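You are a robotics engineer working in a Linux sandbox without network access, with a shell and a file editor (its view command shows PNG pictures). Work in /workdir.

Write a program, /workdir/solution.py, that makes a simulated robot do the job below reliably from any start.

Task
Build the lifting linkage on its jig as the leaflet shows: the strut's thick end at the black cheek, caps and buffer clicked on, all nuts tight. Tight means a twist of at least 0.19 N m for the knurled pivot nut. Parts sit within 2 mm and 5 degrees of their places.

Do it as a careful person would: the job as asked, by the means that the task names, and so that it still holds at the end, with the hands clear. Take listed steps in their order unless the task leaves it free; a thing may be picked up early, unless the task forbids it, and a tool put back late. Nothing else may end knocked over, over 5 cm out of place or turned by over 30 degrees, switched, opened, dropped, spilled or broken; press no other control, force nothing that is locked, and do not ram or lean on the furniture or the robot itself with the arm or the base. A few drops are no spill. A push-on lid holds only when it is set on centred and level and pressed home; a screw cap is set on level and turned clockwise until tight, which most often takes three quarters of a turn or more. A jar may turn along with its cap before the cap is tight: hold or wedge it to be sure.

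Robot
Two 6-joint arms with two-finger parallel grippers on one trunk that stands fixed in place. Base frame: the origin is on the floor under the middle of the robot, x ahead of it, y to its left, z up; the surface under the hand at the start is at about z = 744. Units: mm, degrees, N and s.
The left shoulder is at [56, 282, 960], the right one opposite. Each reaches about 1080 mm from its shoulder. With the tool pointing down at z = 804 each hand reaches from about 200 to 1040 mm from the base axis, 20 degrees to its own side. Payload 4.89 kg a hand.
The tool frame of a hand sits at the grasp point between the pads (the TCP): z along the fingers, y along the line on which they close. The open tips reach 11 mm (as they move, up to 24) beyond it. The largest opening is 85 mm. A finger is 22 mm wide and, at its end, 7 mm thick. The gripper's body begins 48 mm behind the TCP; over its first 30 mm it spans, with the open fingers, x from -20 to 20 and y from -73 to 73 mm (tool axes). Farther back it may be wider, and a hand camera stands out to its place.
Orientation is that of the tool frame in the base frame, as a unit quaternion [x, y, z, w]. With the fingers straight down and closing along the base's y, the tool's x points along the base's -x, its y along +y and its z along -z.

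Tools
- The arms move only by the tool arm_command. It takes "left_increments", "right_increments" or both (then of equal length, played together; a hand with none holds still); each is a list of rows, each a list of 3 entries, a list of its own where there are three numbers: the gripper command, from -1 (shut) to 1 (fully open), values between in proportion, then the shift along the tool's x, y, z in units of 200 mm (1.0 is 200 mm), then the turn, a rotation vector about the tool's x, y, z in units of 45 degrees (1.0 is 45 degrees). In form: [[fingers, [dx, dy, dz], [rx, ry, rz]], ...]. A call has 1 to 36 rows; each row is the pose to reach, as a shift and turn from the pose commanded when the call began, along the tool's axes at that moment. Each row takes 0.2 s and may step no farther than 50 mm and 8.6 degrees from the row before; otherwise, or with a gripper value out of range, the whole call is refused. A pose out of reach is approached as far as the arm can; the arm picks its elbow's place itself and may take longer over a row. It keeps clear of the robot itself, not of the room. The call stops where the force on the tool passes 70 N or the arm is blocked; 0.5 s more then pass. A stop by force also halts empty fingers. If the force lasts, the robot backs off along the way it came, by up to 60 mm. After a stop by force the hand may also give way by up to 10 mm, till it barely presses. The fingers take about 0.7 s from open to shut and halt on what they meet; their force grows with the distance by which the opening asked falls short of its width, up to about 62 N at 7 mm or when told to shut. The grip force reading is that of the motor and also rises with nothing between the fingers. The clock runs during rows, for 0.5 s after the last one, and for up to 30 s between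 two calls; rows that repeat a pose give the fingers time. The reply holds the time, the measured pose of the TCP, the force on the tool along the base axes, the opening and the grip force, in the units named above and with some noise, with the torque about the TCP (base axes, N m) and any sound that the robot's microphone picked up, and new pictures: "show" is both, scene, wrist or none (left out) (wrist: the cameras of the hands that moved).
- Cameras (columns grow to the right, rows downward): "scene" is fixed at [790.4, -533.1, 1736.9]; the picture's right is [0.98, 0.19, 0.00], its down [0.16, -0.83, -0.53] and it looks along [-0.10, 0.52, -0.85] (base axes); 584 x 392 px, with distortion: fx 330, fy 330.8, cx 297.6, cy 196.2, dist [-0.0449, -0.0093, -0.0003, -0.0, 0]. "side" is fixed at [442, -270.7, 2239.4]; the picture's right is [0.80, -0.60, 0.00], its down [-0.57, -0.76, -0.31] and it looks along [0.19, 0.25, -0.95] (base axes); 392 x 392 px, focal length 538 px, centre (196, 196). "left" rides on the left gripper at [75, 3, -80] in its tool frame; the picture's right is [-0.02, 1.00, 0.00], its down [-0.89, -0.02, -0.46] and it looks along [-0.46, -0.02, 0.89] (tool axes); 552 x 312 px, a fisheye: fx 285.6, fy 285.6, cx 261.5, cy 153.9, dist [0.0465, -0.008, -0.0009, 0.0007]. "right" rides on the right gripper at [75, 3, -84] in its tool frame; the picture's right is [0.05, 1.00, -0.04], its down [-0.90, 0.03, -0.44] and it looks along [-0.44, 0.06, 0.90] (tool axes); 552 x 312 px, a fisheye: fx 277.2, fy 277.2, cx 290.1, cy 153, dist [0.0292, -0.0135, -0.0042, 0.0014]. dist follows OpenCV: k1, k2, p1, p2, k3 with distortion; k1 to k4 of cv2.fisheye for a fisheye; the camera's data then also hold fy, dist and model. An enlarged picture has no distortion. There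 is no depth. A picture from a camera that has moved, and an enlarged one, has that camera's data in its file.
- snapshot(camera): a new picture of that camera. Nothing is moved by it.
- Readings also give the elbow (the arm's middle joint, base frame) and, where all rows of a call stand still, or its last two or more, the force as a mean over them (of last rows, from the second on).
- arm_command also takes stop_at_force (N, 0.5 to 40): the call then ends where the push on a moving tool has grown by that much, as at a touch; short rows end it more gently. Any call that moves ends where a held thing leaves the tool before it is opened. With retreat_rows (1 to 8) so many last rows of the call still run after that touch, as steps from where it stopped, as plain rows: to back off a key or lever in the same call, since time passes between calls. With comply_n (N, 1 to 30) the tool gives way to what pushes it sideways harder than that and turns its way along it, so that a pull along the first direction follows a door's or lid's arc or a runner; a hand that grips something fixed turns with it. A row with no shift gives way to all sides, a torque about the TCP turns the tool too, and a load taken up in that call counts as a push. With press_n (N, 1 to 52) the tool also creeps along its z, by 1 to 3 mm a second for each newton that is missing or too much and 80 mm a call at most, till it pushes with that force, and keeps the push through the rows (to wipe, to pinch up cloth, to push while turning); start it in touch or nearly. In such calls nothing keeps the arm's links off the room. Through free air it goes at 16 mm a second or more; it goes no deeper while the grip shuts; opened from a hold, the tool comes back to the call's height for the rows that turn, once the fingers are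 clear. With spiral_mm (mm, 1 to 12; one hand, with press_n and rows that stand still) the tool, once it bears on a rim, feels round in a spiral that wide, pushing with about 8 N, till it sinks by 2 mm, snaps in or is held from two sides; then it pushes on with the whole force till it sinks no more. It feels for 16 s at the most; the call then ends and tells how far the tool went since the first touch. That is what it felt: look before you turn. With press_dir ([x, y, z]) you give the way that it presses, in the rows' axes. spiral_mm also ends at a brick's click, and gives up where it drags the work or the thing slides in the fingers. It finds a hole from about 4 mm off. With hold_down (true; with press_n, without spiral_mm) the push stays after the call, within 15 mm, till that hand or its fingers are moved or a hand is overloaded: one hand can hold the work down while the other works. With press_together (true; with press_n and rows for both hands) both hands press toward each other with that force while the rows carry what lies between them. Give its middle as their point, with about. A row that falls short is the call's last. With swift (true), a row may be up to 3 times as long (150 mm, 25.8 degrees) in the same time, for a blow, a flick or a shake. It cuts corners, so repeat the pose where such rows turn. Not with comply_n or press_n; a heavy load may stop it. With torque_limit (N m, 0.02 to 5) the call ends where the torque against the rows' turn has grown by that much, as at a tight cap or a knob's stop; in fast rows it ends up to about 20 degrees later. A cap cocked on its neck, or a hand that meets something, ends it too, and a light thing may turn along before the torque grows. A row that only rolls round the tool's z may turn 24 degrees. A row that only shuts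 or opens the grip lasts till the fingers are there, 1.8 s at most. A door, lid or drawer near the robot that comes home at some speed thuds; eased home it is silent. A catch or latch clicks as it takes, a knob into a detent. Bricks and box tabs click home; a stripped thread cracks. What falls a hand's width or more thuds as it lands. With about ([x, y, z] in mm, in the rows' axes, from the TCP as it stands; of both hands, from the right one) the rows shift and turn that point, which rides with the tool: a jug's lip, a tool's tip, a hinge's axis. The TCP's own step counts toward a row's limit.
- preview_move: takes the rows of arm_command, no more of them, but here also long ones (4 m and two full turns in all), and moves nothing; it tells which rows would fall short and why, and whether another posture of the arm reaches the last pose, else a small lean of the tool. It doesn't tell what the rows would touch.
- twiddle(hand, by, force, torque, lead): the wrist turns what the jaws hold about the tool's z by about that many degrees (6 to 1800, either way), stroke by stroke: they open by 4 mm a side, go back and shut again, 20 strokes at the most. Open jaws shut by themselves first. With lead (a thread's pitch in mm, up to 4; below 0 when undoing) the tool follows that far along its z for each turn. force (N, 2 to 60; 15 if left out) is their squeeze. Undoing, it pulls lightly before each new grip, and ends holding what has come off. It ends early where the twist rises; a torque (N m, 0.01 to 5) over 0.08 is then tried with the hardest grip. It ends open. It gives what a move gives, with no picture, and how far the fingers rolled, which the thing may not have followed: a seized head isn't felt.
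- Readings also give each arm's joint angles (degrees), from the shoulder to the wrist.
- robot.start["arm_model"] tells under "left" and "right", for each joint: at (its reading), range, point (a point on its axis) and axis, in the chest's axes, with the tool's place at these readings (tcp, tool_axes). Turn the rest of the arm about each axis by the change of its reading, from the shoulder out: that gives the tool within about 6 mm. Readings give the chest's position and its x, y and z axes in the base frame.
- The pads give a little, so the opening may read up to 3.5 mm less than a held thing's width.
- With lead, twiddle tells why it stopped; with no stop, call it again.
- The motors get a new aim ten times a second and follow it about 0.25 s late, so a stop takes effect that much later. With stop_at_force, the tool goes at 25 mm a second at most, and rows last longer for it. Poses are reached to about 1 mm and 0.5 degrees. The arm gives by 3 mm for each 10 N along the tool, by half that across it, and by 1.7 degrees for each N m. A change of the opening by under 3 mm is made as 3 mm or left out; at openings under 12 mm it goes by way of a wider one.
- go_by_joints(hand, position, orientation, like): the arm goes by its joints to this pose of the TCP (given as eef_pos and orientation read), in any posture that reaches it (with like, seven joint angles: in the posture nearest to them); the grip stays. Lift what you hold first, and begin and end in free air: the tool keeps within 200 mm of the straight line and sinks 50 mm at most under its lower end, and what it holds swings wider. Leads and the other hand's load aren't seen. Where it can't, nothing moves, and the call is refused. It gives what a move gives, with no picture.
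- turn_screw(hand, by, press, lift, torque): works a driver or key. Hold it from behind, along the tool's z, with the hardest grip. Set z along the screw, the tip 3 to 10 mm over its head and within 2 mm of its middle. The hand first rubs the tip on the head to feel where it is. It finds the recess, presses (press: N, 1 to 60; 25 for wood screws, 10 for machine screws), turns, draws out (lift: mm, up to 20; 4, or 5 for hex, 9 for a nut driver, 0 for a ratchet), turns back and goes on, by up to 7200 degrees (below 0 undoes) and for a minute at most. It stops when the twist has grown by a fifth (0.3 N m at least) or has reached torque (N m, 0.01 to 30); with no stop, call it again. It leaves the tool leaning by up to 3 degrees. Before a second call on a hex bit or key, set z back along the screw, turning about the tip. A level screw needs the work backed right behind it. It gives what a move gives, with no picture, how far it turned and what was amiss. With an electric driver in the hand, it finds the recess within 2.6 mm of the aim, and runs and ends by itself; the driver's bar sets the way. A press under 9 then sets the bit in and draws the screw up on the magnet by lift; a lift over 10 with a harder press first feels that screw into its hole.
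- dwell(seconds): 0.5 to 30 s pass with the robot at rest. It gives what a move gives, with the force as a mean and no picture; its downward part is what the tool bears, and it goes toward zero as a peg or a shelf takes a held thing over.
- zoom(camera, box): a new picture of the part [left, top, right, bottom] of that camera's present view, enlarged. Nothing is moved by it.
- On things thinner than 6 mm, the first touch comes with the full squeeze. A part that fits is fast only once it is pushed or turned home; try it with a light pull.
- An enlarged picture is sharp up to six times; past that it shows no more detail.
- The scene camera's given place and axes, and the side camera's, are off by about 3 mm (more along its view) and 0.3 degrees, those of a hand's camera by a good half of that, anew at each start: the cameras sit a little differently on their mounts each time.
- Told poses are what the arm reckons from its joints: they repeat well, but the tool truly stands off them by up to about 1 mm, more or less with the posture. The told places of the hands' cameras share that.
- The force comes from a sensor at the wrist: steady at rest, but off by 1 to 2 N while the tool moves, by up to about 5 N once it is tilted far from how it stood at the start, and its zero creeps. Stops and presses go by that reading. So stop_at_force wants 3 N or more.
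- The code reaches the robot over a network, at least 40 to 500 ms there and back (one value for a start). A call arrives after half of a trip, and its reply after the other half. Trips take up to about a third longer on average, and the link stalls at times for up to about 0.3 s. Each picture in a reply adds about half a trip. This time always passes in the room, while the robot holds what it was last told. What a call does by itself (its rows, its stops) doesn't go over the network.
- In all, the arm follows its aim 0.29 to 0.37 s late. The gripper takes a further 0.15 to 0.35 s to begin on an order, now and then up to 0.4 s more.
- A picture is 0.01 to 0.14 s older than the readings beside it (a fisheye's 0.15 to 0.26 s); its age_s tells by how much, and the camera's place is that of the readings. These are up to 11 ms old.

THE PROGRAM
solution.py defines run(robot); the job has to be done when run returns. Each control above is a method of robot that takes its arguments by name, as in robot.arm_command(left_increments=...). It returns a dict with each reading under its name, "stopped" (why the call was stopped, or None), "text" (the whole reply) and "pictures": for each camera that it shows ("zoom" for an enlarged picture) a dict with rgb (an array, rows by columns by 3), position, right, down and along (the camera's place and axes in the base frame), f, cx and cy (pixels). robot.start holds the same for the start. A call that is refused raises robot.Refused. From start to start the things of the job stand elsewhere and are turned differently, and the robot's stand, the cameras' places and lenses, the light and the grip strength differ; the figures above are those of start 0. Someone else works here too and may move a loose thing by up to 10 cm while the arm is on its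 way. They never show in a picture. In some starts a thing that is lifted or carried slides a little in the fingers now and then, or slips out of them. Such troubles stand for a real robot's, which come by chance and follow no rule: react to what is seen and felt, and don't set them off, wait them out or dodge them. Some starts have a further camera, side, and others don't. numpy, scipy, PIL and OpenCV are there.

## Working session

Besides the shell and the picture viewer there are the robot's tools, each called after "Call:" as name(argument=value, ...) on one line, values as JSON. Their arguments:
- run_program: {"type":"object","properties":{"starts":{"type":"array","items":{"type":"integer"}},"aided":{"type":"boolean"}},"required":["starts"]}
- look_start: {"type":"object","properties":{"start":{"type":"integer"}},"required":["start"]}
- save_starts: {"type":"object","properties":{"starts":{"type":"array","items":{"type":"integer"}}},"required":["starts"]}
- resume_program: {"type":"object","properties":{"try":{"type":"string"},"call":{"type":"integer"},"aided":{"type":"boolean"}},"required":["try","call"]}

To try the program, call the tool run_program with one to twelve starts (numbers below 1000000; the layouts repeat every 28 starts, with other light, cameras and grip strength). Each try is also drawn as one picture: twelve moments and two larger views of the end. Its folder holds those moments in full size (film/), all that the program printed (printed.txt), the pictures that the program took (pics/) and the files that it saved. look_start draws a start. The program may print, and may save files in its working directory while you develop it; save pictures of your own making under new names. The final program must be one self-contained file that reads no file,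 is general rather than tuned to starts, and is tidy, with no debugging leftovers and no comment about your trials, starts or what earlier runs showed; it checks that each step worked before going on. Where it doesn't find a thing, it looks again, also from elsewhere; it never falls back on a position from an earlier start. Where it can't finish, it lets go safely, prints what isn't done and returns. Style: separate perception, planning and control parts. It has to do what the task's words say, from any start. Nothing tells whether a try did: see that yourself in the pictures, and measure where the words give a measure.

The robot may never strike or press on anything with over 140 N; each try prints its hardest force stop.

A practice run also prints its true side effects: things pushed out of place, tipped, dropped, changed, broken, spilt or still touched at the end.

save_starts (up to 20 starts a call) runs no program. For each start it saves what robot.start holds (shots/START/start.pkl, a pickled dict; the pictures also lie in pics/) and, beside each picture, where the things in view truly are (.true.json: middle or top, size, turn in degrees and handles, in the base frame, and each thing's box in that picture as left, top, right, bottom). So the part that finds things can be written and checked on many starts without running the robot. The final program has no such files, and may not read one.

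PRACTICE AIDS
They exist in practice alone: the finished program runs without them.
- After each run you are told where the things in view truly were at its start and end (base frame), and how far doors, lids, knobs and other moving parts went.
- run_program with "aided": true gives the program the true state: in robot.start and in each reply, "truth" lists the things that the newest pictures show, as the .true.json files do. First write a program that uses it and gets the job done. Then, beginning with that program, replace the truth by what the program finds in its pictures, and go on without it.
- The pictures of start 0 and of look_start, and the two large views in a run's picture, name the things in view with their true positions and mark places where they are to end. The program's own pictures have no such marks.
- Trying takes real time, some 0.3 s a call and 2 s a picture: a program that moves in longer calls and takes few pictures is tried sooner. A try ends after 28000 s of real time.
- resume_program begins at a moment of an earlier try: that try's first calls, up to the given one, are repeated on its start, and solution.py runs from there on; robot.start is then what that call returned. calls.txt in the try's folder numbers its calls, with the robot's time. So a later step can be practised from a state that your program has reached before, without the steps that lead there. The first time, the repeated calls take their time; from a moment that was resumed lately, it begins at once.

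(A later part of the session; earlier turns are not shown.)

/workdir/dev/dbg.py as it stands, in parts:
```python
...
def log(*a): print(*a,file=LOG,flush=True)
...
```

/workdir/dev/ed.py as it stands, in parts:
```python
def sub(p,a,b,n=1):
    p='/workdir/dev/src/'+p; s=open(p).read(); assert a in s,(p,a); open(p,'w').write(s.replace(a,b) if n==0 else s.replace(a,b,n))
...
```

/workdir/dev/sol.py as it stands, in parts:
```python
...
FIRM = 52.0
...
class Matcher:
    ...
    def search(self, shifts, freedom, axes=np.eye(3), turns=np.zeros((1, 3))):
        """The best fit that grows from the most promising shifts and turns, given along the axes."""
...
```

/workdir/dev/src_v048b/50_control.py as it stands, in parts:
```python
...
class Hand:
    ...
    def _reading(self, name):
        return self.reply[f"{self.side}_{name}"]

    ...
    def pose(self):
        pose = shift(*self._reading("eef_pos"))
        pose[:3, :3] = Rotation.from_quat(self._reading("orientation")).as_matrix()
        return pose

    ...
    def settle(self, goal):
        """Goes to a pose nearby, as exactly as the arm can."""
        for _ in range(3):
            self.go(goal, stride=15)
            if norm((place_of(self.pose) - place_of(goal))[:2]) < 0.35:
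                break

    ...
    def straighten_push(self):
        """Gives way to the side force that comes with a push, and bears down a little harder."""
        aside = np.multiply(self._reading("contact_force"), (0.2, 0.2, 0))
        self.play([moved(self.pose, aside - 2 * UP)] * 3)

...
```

```bash
cd /workdir && cp -r dev/src dev/src_v050 && python3 tools/sum.py 050 | sed -E 's/[0-9]+:slid [^;]*; //g' | cut -c1-600; awk '/^SEAT 10/,/^SEAT 12/' runs/050_start105/log.txt | grep -v -E "check_hold|locate|^   gap" | sed -E "s/ t [0-9.]+ r[0-9]+//; s/, 'press_dir[^}]*//; s/ rows//" | cut -c1-150 | head -120
```

```text
050_start77 1:stop(pinned,33); 2:stop(gas,27); 6:cost16; 15:SLIP; 16:SLIP; END real 2274 cpu 100 mem 520
050_start92 1:stop(gas,1); 1:cost13; 13:stop(outer,15); 17:cost13; END real 2399 cpu 83 mem 514
050_start94 0:cost24; 1:cost13; 4:cost15; 12:stop(outer,21); END real 2041 cpu 68 mem 502
050_start96 2:cost14; END real 2087 cpu 67 mem 516
050_start97 0:cost15; 1:cost14; 2:cost17; END real 2009 cpu 67 mem 513
050_start101 1:stop(pinned,22); 4:cost12; END real 2031 cpu 68 mem 513
050_start105 1:stop(pinned,32); 2:stop(gas,27); 6:cost16; 10:T'the linkage bar does not go right down',); END real 2346 cpu 101 mem 514
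SEAT 10 linkage bar on the rear bushes call 317 cpu 73 {'snapshot': 2, 'arm_command': 372, 'zoom': 108} t= 582.9
TROUBLE Trouble ('there is no way to its seat',)
 LEG right linkage bar last cost 5.7 w 26 [735.  78. 739.] [ 0. -0. 74.] -> [ 866.8 -125.   760. ] [-0. -0. 79.]
  #318 arm r 13  p [710.9, -8.1, 935.3] F [0.2, -0.7, -0.8] M [0.1, 0.01, 0.0] o 85.2 0.1 
  #321 arm r 8  p [735.4, 78.1, 831.4] F [-0.1, -0.5, -0.5] M [0.07, -0.01, 0.01] o 33.1 0.1 
  #324 arm r 5  p [734.5, 77.6, 788.1] F [0.2, -0.8, -0.2] M [0.09, 0.05, 0.0] o 33.1 0.2 
  #327 arm r 6 {'stop_at_force': 6.0} p [734.4, 77.8, 766.0] F [0.2, -0.2, -0.2] M [0.01, 0.03, 0.0] o 33.1 0.1 
  #328 arm r 2  p [734.5, 77.9, 766.0] F [0.5, -0.3, -1.0] M [0.03, 0.05, 0.0] o 26.0 59.9 
  #331 arm r 5  p [734.8, 78.0, 790.9] F [-0.2, -0.1, -4.6] M [0.0, -0.03, -0.01] o 26.0 59.4 
  #334 arm r 16  p [867.9, -124.6, 855.6] F [-0.4, -0.1, -4.5] M [-0.02, -0.04, 0.01] o 26.0 59.7 
  #339 arm r 5  p [867.4, -125.1, 812.4] F [0.2, -0.2, -4.5] M [0.02, 0.03, 0.02] o 26.0 59.1 
  #340 arm r 7 {'stop_at_force': 8.0} p [867.7, -125.3, 806.7] F [0.5, -0.2, -3.2] M [0.02, 0.06, 0.0] o 26.0 60.3 stopped in row 5 (right hand): the 
  #341 arm r 15 {'press_n': 52.0} p [868.3, -124.7, 803.4] F [-10.4, -1.6, 47.3] M [0.01, 0.38, -0.1] o 26.0 59.7 
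  #342 arm r 14 {'press_n': 52.0} p [868.2, -124.7, 803.4] F [-10.6, -2.1, 48.9] M [0.04, 0.4, -0.11] o 26.0 60.0 
  #343 arm r 4 {'press_n': 2.0} p [868.0, -125.1, 803.5] F [0.8, 0.1, 1.9] M [0.2, -0.14, -0.03] o 26.0 60.0 
  #344 arm r 2  p [867.9, -125.2, 803.6] F [0.3, -0.9, -0.7] M [0.13, 0.04, 0.01] o 33.1 0.0 
  #345 arm r 5  p [867.5, -125.0, 836.1] F [0.1, -0.4, -1.2] M [0.04, 0.01, -0.01] o 33.1 0.1 
  #346 arm r 18  p [418.7, -560.2, 1088.1] F [0.5, 0.0, -0.6] M [-0.01, 0.06, 0.03] o 33.1 0.0 
  #347 arm l 23  p [889.2, -11.6, 842.0] F [-0.9, 0.1, 1.1] M [0.08, -0.12, 0.03] o 0.0 43.0 
  #348 arm l 9 {'stop_at_force': 6.0} p [890.1, -12.2, 824.3] F [-1.1, 0.7, 2.1] M [0.03, -0.08, 0.01] o 0.0 42.2 stopped in row 7 (left hand): the fo
  #349 arm l 14 {'press_n': 52.0} p [890.9, -11.9, 819.6] F [-10.5, 1.3, 51.2] M [0.33, 0.3, 0.07] o 0.0 50.0 
  #350 arm l 11 {'press_n': 52.0} p [890.9, -11.7, 817.2] F [-10.7, 1.1, 51.2] M [0.33, 0.3, 0.11] o 0.0 49.7 
  #351 arm l 10 {'press_n': 52.0} p [890.6, -11.7, 815.3] F [-11.0, 1.0, 51.3] M [0.4, 0.28, 0.05] o 0.0 49.6 
  #352 arm l 9 {'press_n': 52.0} p [890.8, -11.5, 814.4] F [-12.7, 3.1, 51.2] M [0.43, 0.4, 0.02] o 0.0 49.6 
  #353 arm l 4 {'press_n': 2.0} p [890.9, -11.6, 814.8] F [0.2, 0.2, 5.8] M [0.3, -0.04, 0.01] o 0.0 43.0 
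  #354 arm l 5  p [890.4, -11.5, 857.0] F [-0.6, -0.5, 1.8] M [0.17, -0.07, 0.01] o 0.0 42.6 
  #355 arm l 21  p [419.3, 558.8, 1092.2] F [-0.7, 0.2, 0.4] M [0.03, -0.09, -0.02] o 0.0 42.6 
  #356 arm r 19  p [850.0, -235.2, 841.1] F [0.0, -0.5, -0.4] M [0.07, -0.02, 0.02] o 0.0 43.2 
  #357 arm r 9 {'stop_at_force': 6.0} p [850.6, -236.3, 823.5] F [0.0, -0.3, 1.4] M [0.05, 0.01, 0.0] o 0.0 43.3 stopped in row 7 (right hand): the fo
  #358 arm r 13 {'press_n': 52.0} p [850.6, -236.6, 810.2] F [-11.0, -0.7, 45.9] M [-0.26, 0.65, 0.04] o 0.0 49.7 
  #359 arm r 7 {'press_n': 52.0} p [850.3, -236.8, 807.7] F [-12.7, -1.0, 53.1] M [-0.23, 0.75, 0.06] o 0.0 49.9 
  #360 arm r 4 {'press_n': 2.0} p [850.2, -237.0, 808.1] F [-0.4, -0.4, 4.6] M [0.03, 0.12, 0.04] o 0.0 43.6 
  #361 arm r 5  p [850.5, -236.4, 851.4] F [0.3, -0.4, -0.5] M [0.07, 0.03, -0.02] o 0.0 43.7 
  #362 arm r 16  p [420.0, -560.6, 1089.6] F [0.2, 0.6, -0.5] M [-0.1, 0.04, 0.0] o 0.0 43.7 
  #363 arm l 23  p [894.4, -5.8, 834.1] F [-1.5, 0.1, 1.8] M [0.1, -0.19, 0.04] o 0.0 42.7 
  #364 arm l 3  p [890.8, -11.6, 842.9] F [-1.0, 0.2, 1.6] M [0.09, -0.12, 0.02] o 0.0 42.6 
  #365 arm l 9 {'stop_at_force': 6.0} p [890.3, -11.7, 813.9] F [-0.8, -0.2, 3.3] M [0.15, -0.08, 0.02] o 0.0 49.5 stopped in row 9 (left hand): the f
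  #366 arm l 8 {'press_n': 52.0} p [890.7, -11.5, 812.7] F [-13.0, 3.5, 51.1] M [0.45, 0.36, 0.0] o 0.0 49.9 
  #367 arm l 8 {'press_n': 52.0} p [890.7, -11.6, 812.7] F [-13.4, 3.7, 51.3] M [0.43, 0.34, 0.01] o 0.0 49.6 
  #368 arm l 4 {'press_n': 2.0} p [890.9, -11.6, 813.1] F [-1.1, -0.4, 5.8] M [0.18, -0.05, 0.01] o 0.0 49.4 
  #369 arm l 5  p [890.1, -12.4, 855.7] F [-0.7, 0.4, 1.7] M [0.05, -0.09, 0.01] o 0.0 42.9 
  #370 arm l 21  p [421.5, 560.3, 1091.1] F [-1.0, -0.2, 0.4] M [0.07, -0.16, -0.01] o 0.0 43.0 
  #371 arm r 19  p [850.1, -237.1, 838.9] F [0.5, -0.3, -0.1] M [0.02, 0.08, 0.01] o 0.0 43.7 
  #372 arm r 9 {'stop_at_force': 6.0} p [850.8, -236.4, 808.2] F [0.2, -0.6, 2.5] M [0.08, 0.05, 0.02] o 0.0 43.1 
  #373 arm r 6 {'press_n': 52.0} p [850.9, -236.1, 807.7] F [-12.7, -1.0, 51.5] M [-0.25, 0.68, -0.02] o 0.0 49.6 
  #374 arm r 4 {'press_n': 2.0} p [850.9, -236.2, 808.1] F [-0.3, -0.3, 4.3] M [0.03, 0.08, 0.02] o 0.0 43.2 
  #375 arm r 5  p [850.3, -236.3, 851.6] F [0.7, -0.1, -0.5] M [0.02, 0.08, 0.02] o 0.0 42.3 
  #376 arm r 16  p [419.0, -559.9, 1088.4] F [0.1, -0.4, -0.9] M [0.04, 0.0, -0.01] o 0.0 43.2 
  #377 arm l 23  p [890.7, -9.6, 840.0] F [-0.6, -0.2, 1.6] M [0.13, -0.06, 0.01] o 0.0 42.9 
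  #378 arm l 9 {'stop_at_force': 6.0} p [890.5, -11.4, 813.2] F [-1.5, 0.0, 2.4] M [0.14, -0.12, 0.02] o 0.0 42.6 stopped in row 9 (left hand): the fo
  #379 arm l 8 {'press_n': 52.0} p [890.7, -11.5, 812.6] F [-12.7, 3.5, 51.2] M [0.38, 0.23, 0.05] o 0.0 49.6 
  #380 arm l 8 {'press_n': 52.0} p [890.7, -11.4, 812.1] F [-12.5, 3.3, 51.1] M [0.41, 0.27, 0.03] o 0.0 49.8 
  #381 arm l 8 {'press_n': 52.0} p [890.8, -11.5, 811.7] F [-12.6, 3.3, 51.3] M [0.4, 0.26, 0.03] o 0.0 49.8 
  #382 arm l 7 {'press_n': 52.0} p [890.8, -11.5, 811.6] F [-13.0, 3.3, 52.7] M [0.43, 0.27, 0.05] o 0.0 50.2 
  #383 arm l 4 {'press_n': 2.0} p [891.0, -11.5, 811.9] F [-1.7, -0.3, 5.6] M [0.19, -0.11, 0.03] o 0.0 42.5 
  #384 arm l 5  p [890.7, -11.4, 855.1] F [-0.7, -0.3, 1.5] M [0.14, -0.09, 0.03] o 0.0 42.6 
  #385 arm l 21  p [422.6, 560.1, 1091.5] F [-1.3, -0.4, 0.7] M [0.1, -0.18, 0.0] o 0.0 42.7 
  #386 arm r 19  p [850.4, -236.4, 840.8] F [0.4, -0.6, 0.0] M [0.09, 0.05, 0.02] o 0.0 43.3 
  #387 arm r 9 {'stop_at_force': 6.0} p [850.4, -236.4, 808.1] F [0.4, -0.1, 1.2] M [0.0, 0.06, -0.01] o 0.0 42.9 stopped in row 9 (right hand): the f
  #388 arm r 6 {'press_n': 52.0} p [850.5, -236.2, 807.4] F [-12.9, -0.7, 51.4] M [-0.26, 0.65, -0.02] o 0.0 50.4 
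  #389 arm r 4 {'press_n': 2.0} p [850.5, -236.3, 807.8] F [-0.5, -0.6, 4.6] M [0.05, 0.08, 0.0] o 0.0 43.3 
  #390 arm r 5  p [850.7, -237.0, 851.4] F [0.4, -0.3, -0.5] M [0.03, 0.02, 0.0] o 0.0 43.3 
  #391 arm r 12  p [776.9, -195.1, 1038.8] F [0.2, -0.1, -1.4] M [0.0, 0.08, -0.02] o 85.2 0.0 
  #393 arm r 8  p [767.4, -59.8, 1038.9] F [-0.3, -0.6, -1.4] M [0.07, 0.01, -0.03] o 85.2 0.1 
  #395 arm r 7  p [826.5, -155.5, 1039.5] F [-0.3, 0.2, -1.4] M [-0.03, -0.03, 0.01] o 85.2 0.0 
   SUSPECTS 396 [[869.0, -124.0, 762.0], [585.0, -309.0, 740.0], [1004.0, 100.0, 769.0], [929.0, -153.0, 759.0]]
  #397 arm r 12  p [803.0, -46.4, 1005.4] F [-0.1, -0.7, -0.8] M [0.08, 0.0, 0.0] o 85.2 0.1 
  #399 arm r 11  p [766.7, -134.3, 1004.8] F [-0.1, 0.5, -0.6] M [-0.09, -0.01, 0.0] o 85.2 0.1 
  #401 arm r 15  p [861.1, -225.6, 1005.1] F [-0.2, -0.3, -0.7] M [0.05, -0.03, -0.01] o 85.2 0.0 
   F242 identify [398, 400, 402]
TROUBLE Trouble ('the linkage bar does not go right down',)
 LEG right linkage bar last cost 6.6 w 26 [ 869. -125.  762.] [ 1. -1. 79.] -> [ 866.8 -125.   760. ] [-0. -0. 79.]
  #403 arm r 6  p [851.7, -213.7, 958.1] F [0.4, -0.7, -0.3] M [0.08, 0.06, 0.01] o 85.2 0.0 
  #406 arm r 8  p [869.1, -125.2, 854.5] F [0.0, -0.2, -0.5] M [0.04, 0.0, 0.01] o 32.8 0.0 
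  #409 arm r 5  p [868.5, -125.5, 812.2] F [0.0, -0.1, -0.4] M [0.02, -0.01, -0.01] o 32.8 0.0 
  #412 arm r 6 {'stop_at_force': 6.0} p [868.7, -125.3, 789.7] F [0.1, -0.2, -0.1] M [0.02, 0.0, -0.01] o 32.4 0.1 
  #413 arm r 2  p [868.4, -125.4, 789.8] F [-2.0, -0.3, -0.2] M [0.03, 0.05, 0.0] o 26.0 59.1 
  #416 arm r 5  p [868.2, -125.5, 814.1] F [-0.4, -0.3, -5.8] M [0.04, -0.05, -0.01] o 26.0 59.6 
  #419 arm r 6  p [867.6, -125.0, 859.1] F [0.1, -0.5, -5.4] M [0.06, 0.0, 0.0] o 26.0 60.2 
  #424 arm r 6  p [867.3, -124.1, 811.9] F [-0.3, -0.4, -5.4] M [0.01, 0.02, -0.06] o 26.0 60.1 
  #425 arm r 3  p [867.6, -124.5, 812.6] F [-0.1, -0.9, -5.3] M [0.06, -0.03, -0.01] o 26.0 59.6 
  #426 arm r 7 {'stop_at_force': 8.0} p [867.9, -124.9, 790.2] F [-0.9, -0.9, -2.0] M [0.41, -0.05, 0.0] o 26.0 60.1 stopped in row 7 (right hand): th
  #427 arm r 7 {'press_n': 52.0} p [868.3, -125.1, 789.8] F [-13.0, -3.8, 47.1] M [0.51, 0.35, -0.06] o 26.0 59.7 
  #428 arm r 7 {'press_n': 52.0} p [868.3, -125.1, 789.8] F [-12.9, -4.0, 46.9] M [0.54, 0.4, -0.07] o 26.0 59.8 
  #429 arm r 4 {'press_n': 2.0} p [867.5, -124.9, 790.2] F [0.2, -0.2, -0.1] M [0.74, -0.11, -0.09] o 26.0 59.6 
  #430 arm r 2  p [867.5, -124.8, 790.3] F [-0.5, -0.1, -0.8] M [0.01, -0.1, 0.01] o 33.1 0.0 
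  #431 arm r 5  p [867.8, -124.0, 823.9] F [-0.1, -0.6, -0.9] M [0.08, -0.04, 0.0] o 33.1 0.1 
  #432 arm r 18  p [420.4, -560.7, 1088.9] F [0.3, -0.2, -0.2] M [0.0, 0.05, -0.01] o 33.1 0.1 
  #433 arm l 23  p [889.5, -10.1, 839.2] F [-1.5, -0.5, 1.2] M [0.17, -0.21, 0.05] o 0.0 43.0 
  #434 arm l 9 {'stop_at_force': 6.0} p [890.4, -11.5, 811.7] F [-0.7, 0.1, 1.6] M [0.06, -0.13, 0.01] o 0.0 44.8 stopped in row 9 (left hand): the fo
  #435 arm l 7 {'press_n': 52.0} p [891.4, -11.8, 811.1] F [-9.4, 2.7, 50.8] M [0.41, 0.13, 0.01] o 0.0 49.6 
  #436 arm l 7 {'press_n': 52.0} p [891.4, -12.0, 808.7] F [-9.6, 2.9, 50.9] M [0.35, 0.1, 0.02] o 0.0 50.2 
  #437 arm l 6 {'press_n': 52.0} p [891.1, -11.8, 807.6] F [-9.5, 3.1, 51.4] M [0.33, 0.14, 0.0] o 0.0 49.7 
  #438 arm l 4 {'press_n': 2.0} p [890.8, -11.3, 807.9] F [-0.6, -0.7, 5.0] M [0.07, -0.14, 0.02] o 0.0 42.8 
  #439 arm l 5  p [890.1, -11.5, 850.8] F [-1.5, 0.5, 1.0] M [0.03, -0.21, 0.03] o 0.0 42.4 
  #440 arm l 21  p [416.5, 557.9, 1087.2] F [-1.8, -0.4, 0.7] M [0.1, -0.24, -0.01] o 0.0 42.6 
  #441 arm r 19  p [849.4, -235.4, 840.5] F [0.0, -0.1, -0.2] M [0.0, -0.02, 0.01] o 0.0 43.2 
  #442 arm r 9 {'stop_at_force': 6.0} p [851.2, -236.5, 807.5] F [0.1, -0.3, 1.4] M [-0.01, 0.08, 0.01] o 0.0 43.9 
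  #443 arm r 6 {'press_n': 52.0} p [851.4, -236.5, 807.0] F [-13.2, -1.0, 51.6] M [-0.24, 0.68, -0.05] o 0.0 49.7 
  #444 arm r 4 {'press_n': 2.0} p [851.3, -236.7, 807.4] F [-1.3, -0.8, 4.5] M [0.06, 0.15, -0.01] o 0.0 43.6 
  #445 arm r 5  p [851.1, -236.7, 850.6] F [0.1, -0.3, -0.7] M [0.06, 0.0, -0.02] o 0.0 43.2 
SEAT 11 linkage bar on the front bushes call 445 cpu 90 {'snapshot': 2, 'arm_command': 753, 'zoom': 138} t= 865.0
TROUBLE Trouble ('there is no way to its seat',)
 LEG right linkage bar last cost 4.7 w 26 [642. 111. 739.] [ 0.  1. 70.] -> [ 784.3 -109.4  760. ] [-0. -0. 79.]
  #446 arm r 13  p [612.3, 25.8, 936.8] F [0.4, -0.4, -0.6] M [0.05, 0.05, 0.01] o 85.2 0.1 
  #449 arm r 8  p [642.1, 111.9, 831.9] F [-0.3, -0.3, -0.3] M [0.05, -0.03, 0.01] o 33.1 0.1 
  #452 arm r 5  p [642.5, 111.1, 788.0] F [0.1, -0.3, -0.7] M [0.01, 0.01, 0.03] o 33.1 0.1 
  #455 arm r 6 {'stop_at_force': 6.0} p [642.1, 110.7, 766.1] F [0.1, -0.1, -0.7] M [-0.01, 0.02, -0.01] o 33.1 0.0 
  #456 arm r 2  p [642.1, 110.7, 766.3] F [-1.2, -0.2, 1.5] M [-0.36, 0.26, -0.12] o 26.0 59.5 
  #459 arm r 5  p [641.7, 110.6, 790.9] F [0.2, -0.1, -5.3] M [0.01, 0.05, 0.01] o 26.0 59.8 
  #462 arm r 17  p [784.8, -109.5, 855.7] F [-0.1, 0.3, -4.8] M [-0.06, 0.0, 0.0] o 26.0 60.3 
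  #467 arm r 5  p [785.3, -110.1, 813.2] F [-0.5, -0.1, -4.9] M [0.0, -0.08, 0.02] o 26.0 59.8 
  #468 arm r 7 {'stop_at_force': 8.0} p [785.4, -110.0, 806.7] F [0.1, -0.2, -2.8] M [-0.01, 0.04, -0.01] o 26.0 60.0 stopped in row 5 (right hand): t
  #469 arm r 15 {'press_n': 52.0} p [785.4, -109.2, 803.1] F [-13.7, -4.4, 48.0] M [-0.03, 0.36, -0.32] o 26.0 59.8 
  #470 arm r 13 {'press_n': 52.0} p [785.4, -109.1, 803.1] F [-13.5, -4.4, 47.9] M [-0.01, 0.37, -0.29] o 26.0 59.6 
  #471 arm r 4 {'press_n': 2.0} p [785.4, -109.2, 803.2] F [-1.6, -0.8, -0.5] M [0.12, -0.1, -0.25] o 26.0 59.6 
  #472 arm r 2  p [785.3, -109.2, 803.3] F [-0.3, -0.1, -0.5] M [0.0, -0.06, 0.01] o 33.1 0.0 
  #473 arm r 5  p [785.5, -109.4, 837.0] F [-0.4, -0.7, -0.9] M [0.09, -0.06, -0.02] o 33.1 0.1 
  #474 arm r 17  p [420.0, -559.3, 1090.6] F [-0.1, -0.1, -0.9] M [-0.02, -0.02, 0.0] o 33.1 0.0 
  #475 arm l 22  p [800.4, 2.4, 840.3] F [-1.3, -0.1, 0.6] M [0.04, -0.2, 0.01] o 0.0 43.2 
```

```bash
cd /workdir && python3 - <<'EOF'
import glob,re,numpy as np
for f in sorted(glob.glob('runs/0[345]*/log.txt')):
    if int(f[5:8])<38: continue
    L=[l for l in open(f) if l.startswith('  #')]
    for i,l in enumerate(L[:-1]):
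        if "'press_n': 52" in l and re.search(r'rows 3  t',L[i+1]):
            out=[]
            for m in L[i:i+5]:
                F=eval(re.search(r'F (\[.*?\])',m)[1]); p=eval(re.search(r' p (\[.*?\])',m)[1])
                out.append('%.0f(%.0f) z%.1f%s'%(np.linalg.norm(F),F[2],p[2],' snap' if 'snap' in m else ''))
                if "'press_n': 2" in m: break
            print(f[5:17],out)
EOF
```

```text
038_start57/ ['55(52) z782.5', '50(49) z781.4 snap', '48(48) z781.4', '48(48) z781.4', '52(52) z781.4']
041_start57/ ['53(51) z783.0', '52(52) z782.2 snap', '5(4) z782.1']
041_start65/ ['52(50) z793.5', '52(52) z793.5', '55(55) z793.5', '58(58) z793.5', '10(4) z793.7']
041_start65/ ['50(48) z793.7', '50(50) z793.7', '54(54) z793.7', '57(57) z793.7', '11(4) z793.8']
042_start70/ ['53(52) z791.2', '55(54) z791.2', '58(58) z791.2', '61(61) z791.2', '8(4) z791.5']
042_start70/ ['51(50) z791.7', '52(52) z791.7', '55(55) z791.7', '58(58) z791.7', '11(5) z791.8']
042_start70/ ['53(52) z778.5', '55(55) z778.5', '58(58) z778.5', '62(62) z778.5', '9(5) z778.9']
050_start101 ['50(49) z802.8', '51(50) z802.8', '53(53) z802.8', '57(57) z802.8', '10(4) z803.2']
```

```bash
cd /workdir/dev && cat > e3.py <<'EOF'
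from ed import *
sub('50_control.py','''        for _ in range(3):
            if till_snap and not self.heard_snap:
                self.straighten_push()
''','''        for _ in range(10 if force == FIRM else 0):
            is_home = self.heard_snap if till_snap else self.pose[2, 3] < height + 0.8
            if is_home or norm(self._reading("contact_force")) > FIRM + 7:
                break
            self.straighten_push()
''')
EOF
python3 e3.py && python3 build.py dbg && cd .. && awk '/^SEAT 3/,/^SEAT 6/' runs/050_start101/log.txt | grep -E "SEAT|press|rows 3  t|gap|snap|pop" | sed -E "s/ t [0-9.]+ r[0-9]+//; s/, 'press_dir[^}]*//; s/ M \[[^]]*\]//" | cut -c1-130 | uniq | head -40; awk '/^SEAT 11/,/^SEAT 12/' runs/050_start105/log.txt | grep -E "press_n': 52" | sed -E "s/.* p \[[^,]*,[^,]*,//; s/\].*//" | tr '\n' ' '
```

```text
SEAT 3 eye cap on the column stud call 141 cpu 43 {'snapshot': 1, 'arm_command': 146, 'zoom': 43} t= 253.2
  #156 arm l rows 3  p [739.3, 6.0, 813.9] F [1.2, 0.8, 0.5] o 15.6 61.5 
  #157 arm l rows 3  p [738.0, 5.1, 814.1] F [0.9, 0.4, 0.6] o 15.6 61.3 
   gap 9.74
   gap 1.14
  #159 arm l rows 6 {'press_n': 52.0} p [739.1, 4.4, 802.8] F [-7.1, 2.7, 49.2] o 15.6 61.3 
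  #160 arm l rows 3  p [739.1, 4.4, 802.8] F [-5.3, 2.2, 50.3] o 15.6 61.7 
  #161 arm l rows 3  p [739.0, 4.4, 802.8] F [-3.6, 1.6, 53.3] o 15.6 61.8 
  #162 arm l rows 3  p [738.9, 4.4, 802.8] F [-1.2, 1.0, 56.7] o 15.6 61.9 
  #163 arm l rows 4 {'press_n': 2.0} p [737.7, 5.4, 803.2] F [7.8, -3.9, 3.8] o 15.6 61.4 
   gap -1.16
  #168 arm l rows 6 {'press_n': 52.0} p [739.0, 5.2, 811.8] F [-10.3, 5.9, 48.7] o 0.0 51.4 heard: snap
  #169 arm l rows 4 {'press_n': 2.0} p [738.9, 5.4, 812.5] F [1.4, -0.3, 3.7] o 0.0 51.3 
SEAT 4 eye cap on the head stud call 170 cpu 45 {'snapshot': 1, 'arm_command': 188, 'zoom': 47} t= 302.5
  #184 arm r rows 3  p [744.5, -237.8, 816.5] F [-0.4, 0.4, 0.3] o 15.6 62.2 
  #185 arm r rows 3  p [745.7, -238.1, 816.4] F [-0.1, 0.3, -0.1] o 15.6 61.9 
  #186 arm r rows 3  p [744.8, -238.2, 817.3] F [-0.6, 0.3, -0.1] o 15.6 62.2 
   gap 10.15
   gap 0.75
  #188 arm r rows 6 {'press_n': 52.0} p [745.6, -238.4, 804.9] F [-9.1, -4.4, 49.4] o 15.2 62.0 heard: snap
  #189 arm r rows 4 {'press_n': 2.0} p [745.7, -238.5, 805.1] F [2.0, -0.5, 2.2] o 15.2 61.7 
   gap -2.03
SEAT 5 buffer on its peg call 193 cpu 46 {'snapshot': 1, 'arm_command': 224, 'zoom': 53} t= 340.9
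   gap 11.78
   gap 1.18
  #208 arm r rows 6 {'press_n': 52.0} p [750.7, 37.1, 788.0] F [-9.2, -5.3, 47.7] o 18.8 62.1 heard: snap
  #209 arm r rows 4 {'press_n': 2.0} p [749.7, 36.9, 788.0] F [1.5, 1.1, 3.0] o 18.8 61.9 
   gap -5.12
SEAT 6 flanged bush on the rear column pin call 213 cpu 48 {'snapshot': 1, 'arm_command': 250, 'zoom': 58} t= 368.4
 803.1  803.1  813.9  812.6  811.0  810.8  810.9  807.9  807.6  807.6 
```

Call:
run_program(starts=[105,27,48,51,52,53,54])

```text
start 105: the program ran to its end; ended at 1520 s after 730 calls; force stops 0; side effects: none; picture: runs/051_start105/film.png
truly, at the start (base frame, mm): pinned column cheek middle [923.0, -415.0, 767.0], turned -39.0 degrees; outer column cheek middle [883.0, 249.0, 755.0], turned -80.0 degrees; flanged bush middle [656.0, -230.0, 752.0], turned -127.0 degrees; flanged bush middle [680.0, -166.0, 752.0], turned -96.0 degrees; pinned head cheek middle [971.0, 128.0, 767.0], turned -173.0 degrees; outer head cheek middle [798.0, -549.0, 755.0], turned -46.0 degrees; flanged bush middle [723.0, -399.0, 752.0], turned -59.0 degrees; flanged bush middle [575.0, -113.0, 752.0], turned 105.0 degrees; gas strut middle [584.0, -334.0, 754.0], turned -117.0 degrees; linkage bar middle [642.0, 110.0, 750.0], turned -110.0 degrees; linkage bar middle [735.0, 77.0, 750.0], turned -106.0 degrees; eye cap middle [709.0, -332.0, 744.0], turned -106.0 degrees; knurled pivot nut middle [669.0, 309.0, 745.0], turned -83.0 degrees; knurled pivot nut middle [777.0, 286.0, 745.0], turned -54.0 degrees; eye cap middle [676.0, -327.0, 744.0], turned -105.0 degrees; knurled pivot nut middle [681.0, -614.0, 745.0], turned 43.0 degrees
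truly, at the end (base frame, mm): pinned column cheek middle [851.0, 20.0, 777.0], turned -101.0 degrees; outer column cheek middle [852.0, 20.0, 786.0], turned -101.0 degrees; flanged bush middle [758.0, -247.0, 770.0], turned -122.0 degrees; flanged bush middle [893.0, 12.0, 770.0], turned -107.0 degrees; pinned head cheek middle [799.0, -255.0, 777.0], turned -101.0 degrees; outer head cheek middle [800.0, -255.0, 786.0], turned -101.0 degrees; flanged bush middle [841.0, -264.0, 770.0], turned -84.0 degrees; flanged bush middle [810.0, 28.0, 770.0], turned 79.0 degrees; gas strut middle [826.0, -118.0, 768.0], turned -96.0 degrees; linkage bar middle [784.0, -110.0, 771.0], turned -101.0 degrees; linkage bar middle [867.0, -126.0, 771.0], turned -101.0 degrees; eye cap middle [813.0, -240.0, 777.0], turned -177.0 degrees; knurled pivot nut middle [810.0, 28.0, 796.0], turned -92.0 degrees; knurled pivot nut middle [893.0, 12.0, 796.0], turned -89.0 degrees; eye cap middle [838.0, 4.0, 777.0], turned 169.0 degrees; knurled pivot nut middle [758.0, -247.0, 796.0], turned 33.0 degrees
The knurled pivot nut on the rear column pin is tight: it took 0.56 N m.
The knurled pivot nut on the front column pin is tight: it took 0.64 N m.
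The knurled pivot nut on the rear head pin is tight: it took 0.64 N m.
The knurled pivot nut on the front head pin is tight: it took 0.58 N m.
The linkage is built.

start 27: the program ran to its end; ended at 1204 s after 661 calls; force stops 0; side effects: none; picture: runs/051_start27/film.png
truly, at the start (base frame, mm): pinned column cheek middle [782.0, 38.0, 773.0], turned -116.0 degrees; outer column cheek middle [825.0, 174.0, 762.0], turned -158.0 degrees; flanged bush middle [555.0, -194.0, 758.0], turned 44.0 degrees; flanged bush middle [493.0, -262.0, 758.0], turned -101.0 degrees; pinned head cheek middle [624.0, -462.0, 773.0], turned -71.0 degrees; outer head cheek middle [717.0, -590.0, 762.0], turned -138.0 degrees; flanged bush middle [454.0, -441.0, 758.0], turned 117.0 degrees; flanged bush middle [539.0, -326.0, 758.0], turned -118.0 degrees; gas strut middle [413.0, -327.0, 765.0], turned -110.0 degrees; linkage bar middle [520.0, 72.0, 756.0], turned -104.0 degrees; linkage bar middle [595.0, 100.0, 756.0], turned -105.0 degrees; eye cap middle [449.0, -559.0, 750.0], turned 96.0 degrees; knurled pivot nut middle [493.0, -345.0, 751.0], turned 65.0 degrees; knurled pivot nut middle [733.0, 214.0, 751.0], turned -18.0 degrees; eye cap middle [580.0, -533.0, 750.0], turned -148.0 degrees; knurled pivot nut middle [559.0, 306.0, 751.0], turned -7.0 degrees
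truly, at the end (base frame, mm): pinned column cheek middle [712.0, -55.0, 783.0], turned -103.0 degrees; outer column cheek middle [712.0, -55.0, 793.0], turned -103.0 degrees; flanged bush middle [752.0, -65.0, 776.0], turned 46.0 degrees; flanged bush middle [671.0, -45.0, 776.0], turned -129.0 degrees; pinned head cheek middle [649.0, -328.0, 783.0], turned -103.0 degrees; outer head cheek middle [649.0, -328.0, 793.0], turned -103.0 degrees; flanged bush middle [608.0, -319.0, 776.0], turned 119.0 degrees; flanged bush middle [690.0, -338.0, 776.0], turned -130.0 degrees; gas strut middle [680.0, -192.0, 774.0], turned -98.0 degrees; linkage bar middle [640.0, -182.0, 777.0], turned -103.0 degrees; linkage bar middle [722.0, -201.0, 777.0], turned -103.0 degrees; eye cap middle [663.0, -313.0, 783.0], turned 68.0 degrees; knurled pivot nut middle [671.0, -46.0, 803.0], turned 59.0 degrees; knurled pivot nut middle [753.0, -65.0, 803.0], turned -19.0 degrees; eye cap middle [698.0, -70.0, 783.0], turned 124.0 degrees; knurled pivot nut middle [608.0, -319.0, 803.0], turned -13.0 degrees
Setback with the knurled pivot nut on the rear column pin: the knurled pivot nut is not where it was seen.
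The knurled pivot nut on the rear column pin is tight: it took 0.40 N m.
The knurled pivot nut on the front column pin is tight: it took 0.43 N m.
The knurled pivot nut on the rear head pin is tight: it took 0.41 N m.
The knurled pivot nut on the front head pin is tight: it took 0.45 N m.
The linkage is built.

start 48: the program ran to its end; ended at 1201 s after 636 calls; force stops 0; side effects: none; picture: runs/051_start48/film.png
truly, at the start (base frame, mm): pinned column cheek middle [766.0, -184.0, 759.0], turned -93.0 degrees; outer column cheek middle [787.0, -309.0, 747.0], turned 103.0 degrees; flanged bush middle [630.0, 32.0, 743.0], turned 165.0 degrees; flanged bush middle [619.0, -43.0, 743.0], turned -166.0 degrees; pinned head cheek middle [697.0, 328.0, 759.0], turned 75.0 degrees; outer head cheek middle [701.0, 450.0, 747.0], turned 95.0 degrees; flanged bush middle [647.0, -349.0, 743.0], turned 9.0 degrees; flanged bush middle [559.0, -201.0, 743.0], turned 27.0 degrees; gas strut middle [491.0, -104.0, 750.0], turned -93.0 degrees; linkage bar middle [519.0, 258.0, 741.0], turned -100.0 degrees; linkage bar middle [588.0, 233.0, 741.0], turned -93.0 degrees; eye cap middle [663.0, -159.0, 735.0], turned -178.0 degrees; knurled pivot nut middle [591.0, 534.0, 736.0], turned 44.0 degrees; knurled pivot nut middle [578.0, 448.0, 736.0], turned -49.0 degrees; eye cap middle [568.0, -136.0, 735.0], turned 87.0 degrees; knurled pivot nut middle [567.0, -404.0, 736.0], turned 33.0 degrees
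truly, at the end (base frame, mm): pinned column cheek middle [729.0, 200.0, 769.0], turned -90.0 degrees; outer column cheek middle [729.0, 200.0, 778.0], turned 90.0 degrees; flanged bush middle [687.0, 201.0, 761.0], turned 151.0 degrees; flanged bush middle [771.0, 201.0, 761.0], turned -166.0 degrees; pinned head cheek middle [729.0, -79.0, 769.0], turned -90.0 degrees; outer head cheek middle [729.0, -80.0, 778.0], turned 90.0 degrees; flanged bush middle [687.0, -80.0, 761.0], turned 24.0 degrees; flanged bush middle [771.0, -79.0, 761.0], turned 12.0 degrees; gas strut middle [729.0, 61.0, 759.0], turned -85.0 degrees; linkage bar middle [687.0, 61.0, 763.0], turned -90.0 degrees; linkage bar middle [771.0, 60.0, 762.0], turned -90.0 degrees; eye cap middle [739.0, -62.0, 768.0], turned 78.0 degrees; knurled pivot nut middle [687.0, 200.0, 788.0], turned 38.0 degrees; knurled pivot nut middle [771.0, 200.0, 788.0], turned -56.0 degrees; eye cap middle [719.0, 182.0, 769.0], turned -3.0 degrees; knurled pivot nut middle [687.0, -79.0, 788.0], turned 28.0 degrees
The knurled pivot nut on the rear column pin is tight: it took 0.38 N m.
The knurled pivot nut on the front column pin is tight: it took 0.37 N m.
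The knurled pivot nut on the rear head pin is tight: it took 0.35 N m.
The knurled pivot nut on the front head pin is tight: it took 0.32 N m.
The linkage is built.

start 51: the program ran to its end; ended at 1405 s after 702 calls; force stops 0; side effects: none; picture: runs/051_start51/film.png
truly, at the start (base frame, mm): pinned column cheek middle [911.0, -128.0, 766.0], turned -74.0 degrees; outer column cheek middle [991.0, -225.0, 752.0], turned -64.0 degrees; flanged bush middle [811.0, -186.0, 750.0], turned -141.0 degrees; flanged bush middle [866.0, -250.0, 750.0], turned 5.0 degrees; pinned head cheek middle [754.0, 377.0, 766.0], turned 97.0 degrees; outer head cheek middle [813.0, 490.0, 752.0], turned 124.0 degrees; flanged bush middle [721.0, -273.0, 750.0], turned 109.0 degrees; flanged bush middle [802.0, -286.0, 750.0], turned -104.0 degrees; gas strut middle [669.0, -108.0, 757.0], turned -88.0 degrees; linkage bar middle [575.0, 279.0, 748.0], turned -78.0 degrees; linkage bar middle [650.0, 274.0, 748.0], turned -78.0 degrees; eye cap middle [853.0, -205.0, 742.0], turned -54.0 degrees; knurled pivot nut middle [721.0, -8.0, 743.0], turned 15.0 degrees; knurled pivot nut middle [764.0, 618.0, 743.0], turned 11.0 degrees; eye cap middle [692.0, -300.0, 742.0], turned -114.0 degrees; knurled pivot nut middle [562.0, 530.0, 743.0], turned 132.0 degrees
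truly, at the end (base frame, mm): pinned column cheek middle [819.0, 274.0, 776.0], turned -78.0 degrees; outer column cheek middle [820.0, 274.0, 785.0], turned -78.0 degrees; flanged bush middle [861.0, 283.0, 768.0], turned -114.0 degrees; flanged bush middle [919.0, 9.0, 768.0], turned 16.0 degrees; pinned head cheek middle [878.0, 0.0, 776.0], turned -78.0 degrees; outer head cheek middle [878.0, 1.0, 785.0], turned 102.0 degrees; flanged bush middle [778.0, 266.0, 768.0], turned 151.0 degrees; flanged bush middle [837.0, -8.0, 768.0], turned -92.0 degrees; gas strut middle [848.0, 137.0, 766.0], turned -73.0 degrees; linkage bar middle [808.0, 129.0, 769.0], turned -78.0 degrees; linkage bar middle [890.0, 146.0, 769.0], turned -78.0 degrees; eye cap middle [884.0, 20.0, 775.0], turned 3.0 degrees; knurled pivot nut middle [860.0, 283.0, 795.0], turned -1.0 degrees; knurled pivot nut middle [837.0, -8.0, 795.0], turned -5.0 degrees; eye cap middle [813.0, 255.0, 775.0], turned -102.0 degrees; knurled pivot nut middle [778.0, 266.0, 795.0], turned 117.0 degrees
Setback with the linkage bar on the rear bushes: the left arm was stopped (stopped in row 7 (left hand): the held thing left the tool).
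The knurled pivot nut on the rear column pin is tight: it took 0.69 N m.
The knurled pivot nut on the front column pin is tight: it took 0.67 N m.
The knurled pivot nut on the rear head pin is tight: it took 0.60 N m.
The knurled pivot nut on the front head pin is tight: it took 0.73 N m.
The linkage is built.

start 52: the program ran to its end; ended at 1459 s after 723 calls; force stops 0; side effects: none; picture: runs/051_start52/film.png
truly, at the start (base frame, mm): pinned column cheek middle [792.0, -212.0, 769.0], turned -91.0 degrees; outer column cheek middle [786.0, 449.0, 758.0], turned 117.0 degrees; flanged bush middle [599.0, 34.0, 754.0], turned 39.0 degrees; flanged bush middle [541.0, -314.0, 754.0], turned 22.0 degrees; pinned head cheek middle [793.0, 270.0, 769.0], turned -82.0 degrees; outer head cheek middle [921.0, -298.0, 758.0], turned 74.0 degrees; flanged bush middle [721.0, -373.0, 754.0], turned 57.0 degrees; flanged bush middle [659.0, -93.0, 754.0], turned -141.0 degrees; gas strut middle [573.0, -176.0, 761.0], turned -83.0 degrees; linkage bar middle [523.0, 227.0, 752.0], turned -69.0 degrees; linkage bar middle [631.0, 215.0, 752.0], turned -88.0 degrees; eye cap middle [685.0, -206.0, 746.0], turned 98.0 degrees; knurled pivot nut middle [578.0, 506.0, 747.0], turned 119.0 degrees; knurled pivot nut middle [475.0, 470.0, 747.0], turned 79.0 degrees; eye cap middle [798.0, -402.0, 746.0], turned -61.0 degrees; knurled pivot nut middle [667.0, -453.0, 747.0], turned 57.0 degrees
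truly, at the end (base frame, mm): pinned column cheek middle [743.0, 169.0, 779.0], turned -84.0 degrees; outer column cheek middle [744.0, 169.0, 789.0], turned 96.0 degrees; flanged bush middle [785.0, 174.0, 772.0], turned 15.0 degrees; flanged bush middle [731.0, -114.0, 772.0], turned 29.0 degrees; pinned head cheek middle [772.0, -109.0, 779.0], turned -84.0 degrees; outer head cheek middle [773.0, -109.0, 789.0], turned 95.0 degrees; flanged bush middle [814.0, -105.0, 772.0], turned 50.0 degrees; flanged bush middle [702.0, 165.0, 772.0], turned -151.0 degrees; gas strut middle [758.0, 30.0, 770.0], turned -79.0 degrees; linkage bar middle [800.0, 34.0, 773.0], turned -84.0 degrees; linkage bar middle [717.0, 25.0, 773.0], turned 96.0 degrees; eye cap middle [735.0, 150.0, 779.0], turned 9.0 degrees; knurled pivot nut middle [785.0, 173.0, 799.0], turned 121.0 degrees; knurled pivot nut middle [702.0, 165.0, 799.0], turned 80.0 degrees; eye cap middle [780.0, -90.0, 779.0], turned -85.0 degrees; knurled pivot nut middle [731.0, -114.0, 799.0], turned 57.0 degrees
Setback with the pinned column cheek in its pocket: the right arm was stopped (stopped in row 11 (right hand): the held thing left the tool).
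Setback with the flanged bush on the front head pin: the flanged bush is not where it was seen.
The knurled pivot nut on the rear column pin is tight: it took 0.31 N m.
The knurled pivot nut on the front column pin is tight: it took 0.31 N m.
The knurled pivot nut on the rear head pin is tight: it took 0.40 N m.
The knurled pivot nut on the front head pin is tight: it took 0.38 N m.
The linkage is built.

start 53: the program ran to its end; ended at 1162 s after 639 calls; force stops 0; side effects: none; picture: runs/051_start53/film.png
truly, at the start (base frame, mm): pinned column cheek middle [742.0, -54.0, 774.0], turned 112.0 degrees; outer column cheek middle [652.0, 590.0, 763.0], turned 60.0 degrees; flanged bush middle [501.0, -263.0, 759.0], turned -58.0 degrees; flanged bush middle [729.0, -129.0, 759.0], turned 66.0 degrees; pinned head cheek middle [681.0, 477.0, 774.0], turned 121.0 degrees; outer head cheek middle [852.0, -169.0, 763.0], turned -107.0 degrees; flanged bush middle [568.0, 31.0, 759.0], turned 4.0 degrees; flanged bush middle [531.0, 69.0, 759.0], turned -96.0 degrees; gas strut middle [481.0, -37.0, 766.0], turned -79.0 degrees; linkage bar middle [424.0, 375.0, 757.0], turned -81.0 degrees; linkage bar middle [512.0, 325.0, 757.0], turned -86.0 degrees; eye cap middle [738.0, -298.0, 751.0], turned -23.0 degrees; knurled pivot nut middle [481.0, 575.0, 752.0], turned -124.0 degrees; knurled pivot nut middle [544.0, -8.0, 752.0], turned 4.0 degrees; eye cap middle [609.0, 678.0, 751.0], turned 31.0 degrees; knurled pivot nut middle [594.0, -43.0, 752.0], turned 19.0 degrees
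truly, at the end (base frame, mm): pinned column cheek middle [660.0, 324.0, 784.0], turned -81.0 degrees; outer column cheek middle [660.0, 324.0, 794.0], turned 99.0 degrees; flanged bush middle [663.0, 41.0, 777.0], turned -64.0 degrees; flanged bush middle [746.0, 53.0, 777.0], turned 59.0 degrees; pinned head cheek middle [704.0, 47.0, 784.0], turned -81.0 degrees; outer head cheek middle [704.0, 47.0, 794.0], turned -81.0 degrees; flanged bush middle [618.0, 317.0, 777.0], turned -32.0 degrees; flanged bush middle [701.0, 330.0, 777.0], turned -87.0 degrees; gas strut middle [682.0, 185.0, 775.0], turned -76.0 degrees; linkage bar middle [641.0, 179.0, 778.0], turned -81.0 degrees; linkage bar middle [724.0, 192.0, 778.0], turned -81.0 degrees; eye cap middle [711.0, 67.0, 784.0], turned -55.0 degrees; knurled pivot nut middle [663.0, 41.0, 804.0], turned -41.0 degrees; knurled pivot nut middle [701.0, 330.0, 804.0], turned 19.0 degrees; eye cap middle [652.0, 304.0, 784.0], turned -5.0 degrees; knurled pivot nut middle [618.0, 317.0, 804.0], turned 10.0 degrees
Setback with the knurled pivot nut on the rear column pin: the left arm was stopped (stopped in row 19 (left hand): the held thing left the tool).
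The knurled pivot nut on the rear column pin is tight: it took 0.54 N m.
The knurled pivot nut on the front column pin is tight: it took 0.43 N m.
The knurled pivot nut on the rear head pin is tight: it took 0.47 N m.
The knurled pivot nut on the front head pin is tight: it took 0.47 N m.
The linkage is built.

start 54: the program ran to its end; ended at 1178 s after 657 calls; force stops 0; side effects: none; picture: runs/051_start54/film.png
truly, at the start (base frame, mm): pinned column cheek middle [748.0, 348.0, 769.0], turned 123.0 degrees; outer column cheek middle [688.0, 467.0, 757.0], turned -68.0 degrees; flanged bush middle [521.0, 197.0, 754.0], turned 93.0 degrees; flanged bush middle [634.0, -325.0, 754.0], turned 171.0 degrees; pinned head cheek middle [753.0, -220.0, 769.0], turned 96.0 degrees; outer head cheek middle [863.0, -329.0, 757.0], turned 124.0 degrees; flanged bush middle [625.0, -48.0, 754.0], turned -22.0 degrees; flanged bush middle [634.0, -134.0, 754.0], turned -75.0 degrees; gas strut middle [520.0, -110.0, 750.0], turned -89.0 degrees; linkage bar middle [468.0, 227.0, 752.0], turned -83.0 degrees; linkage bar middle [589.0, 246.0, 752.0], turned 78.0 degrees; eye cap middle [536.0, 256.0, 746.0], turned -76.0 degrees; knurled pivot nut middle [656.0, -189.0, 747.0], turned 122.0 degrees; knurled pivot nut middle [623.0, 495.0, 747.0], turned -156.0 degrees; eye cap middle [622.0, -260.0, 746.0], turned -79.0 degrees; knurled pivot nut middle [642.0, -413.0, 747.0], turned -108.0 degrees
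truly, at the end (base frame, mm): pinned column cheek middle [718.0, 198.0, 779.0], turned -84.0 degrees; outer column cheek middle [718.0, 198.0, 788.0], turned -84.0 degrees; flanged bush middle [760.0, 202.0, 771.0], turned 99.0 degrees; flanged bush middle [707.0, -85.0, 772.0], turned -173.0 degrees; pinned head cheek middle [749.0, -80.0, 779.0], turned -84.0 degrees; outer head cheek middle [749.0, -80.0, 788.0], turned 96.0 degrees; flanged bush middle [677.0, 194.0, 771.0], turned -31.0 degrees; flanged bush middle [791.0, -76.0, 772.0], turned -84.0 degrees; gas strut middle [734.0, 59.0, 770.0], turned -79.0 degrees; linkage bar middle [692.0, 54.0, 773.0], turned -84.0 degrees; linkage bar middle [776.0, 63.0, 773.0], turned -84.0 degrees; eye cap middle [710.0, 179.0, 779.0], turned -145.0 degrees; knurled pivot nut middle [677.0, 193.0, 798.0], turned 90.0 degrees; knurled pivot nut middle [760.0, 202.0, 798.0], turned -161.0 degrees; eye cap middle [757.0, -61.0, 779.0], turned -87.0 degrees; knurled pivot nut middle [707.0, -85.0, 798.0], turned -113.0 degrees
Setback with the flanged bush on the front head pin: the right arm was stopped (stopped in row 12 (right hand): the held thing left the tool).
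The knurled pivot nut on the rear column pin is tight: it took 0.63 N m.
The knurled pivot nut on the front column pin is tight: it took 0.49 N m.
The knurled pivot nut on the rear head pin is tight: it took 0.61 N m.
The knurled pivot nut on the front head pin is tight: it took 0.55 N m.
The linkage is built.
```

```bash
cd /workdir && cp -r dev/src dev/src_v051; python3 tools/sum.py 051 | sed -E 's/[0-9]+:slid [^;]*; //g' | cut -c1-600; awk '/^SEAT 10/,/^SEAT 11/' runs/051_start105/log.txt | grep -E "press_n|rows 3  t" | sed -E "s/.*(rows [0-9]+).* p \[[^,]*,[^,]*,/\1/; s/ M .*//" | tr '\n' ';' | cut -c1-1800; echo; python3 - <<'EOF'
import glob,re,numpy as np
for f in sorted(glob.glob('/workdir/runs/051*/log.txt')):
    print(f[-22:-8],max(np.linalg.norm(eval(re.search(r'F (\[.*?\])',l)[1])) for l in open(f) if l.startswith('  #')).round(1),end='; ')
EOF
```

```text
051_start27 14:moved; END real 1942 cpu 87 mem 505
051_start48 0:cost12; 1:cost14; END real 2077 cpu 74 mem 512
051_start51 0:stop(pinned,19); 1:cost16; 3:cost14; 6:cost20; 7:cost19; 8:cost20; 10:SLIP; 12:stop(outer,20); 16:cost13; END real 2530 cpu 99 mem 499
051_start52 0:SLIP; 9:moved; 11:cost17; END real 2676 cpu 97 mem 514
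051_start53 0:cost14; 1:cost13; 14:SLIP; END real 2196 cpu 81 mem 502
051_start54 0:cost13; 1:cost14; 9:SLIP; END real 2044 cpu 78 mem 516
051_start105 1:stop(pinned,32); 2:stop(gas,27); 6:cost16; END real 2336 cpu 94 mem 514
rows 13 799.1] F [-13.3, -7.1, 46.7];rows 11 799.1] F [-13.7, -7.7, 49.1];rows 3 799.0] F [-5.7, -1.7, 49.9];rows 3 799.0] F [-4.1, -0.6, 50.5];rows 3 798.9] F [-1.1, -0.5, 53.7];rows 3 798.9] F [-2.5, -1.2, 57.2];rows 3 798.8] F [-0.7, 0.2, 60.1];rows 4 799.0] F [6.7, 1.8, 2.3];rows 11 815.0] F [-7.3, 1.8, 50.2];rows 9 810.8] F [-7.9, 2.7, 50.4];rows 7 809.9] F [-8.4, 2.7, 51.5];rows 7 809.8] F [-8.5, 3.2, 51.7];rows 3 809.1] F [-3.6, -0.3, 52.6];rows 3 809.0] F [-2.1, 0.5, 57.3];rows 3 809.0] F [-2.8, 0.8, 60.0];rows 4 809.4] F [2.4, 0.2, 7.8];rows 12 808.1] F [-9.8, -2.6, 46.4];rows 4 808.4] F [0.8, -1.3, 4.4];rows 6 807.7] F [-14.2, 4.0, 50.6];rows 4 808.1] F [-1.8, 0.0, 5.4];rows 6 807.0] F [-12.1, -1.0, 49.9];rows 4 807.3] F [0.5, -0.7, 2.6];

s/051_start105 61.4; ns/051_start27 62.2; ns/051_start48 62.4; ns/051_start51 60.1; ns/051_start52 59.5; ns/051_start53 59.3; ns/051_start54 59.9; 
```

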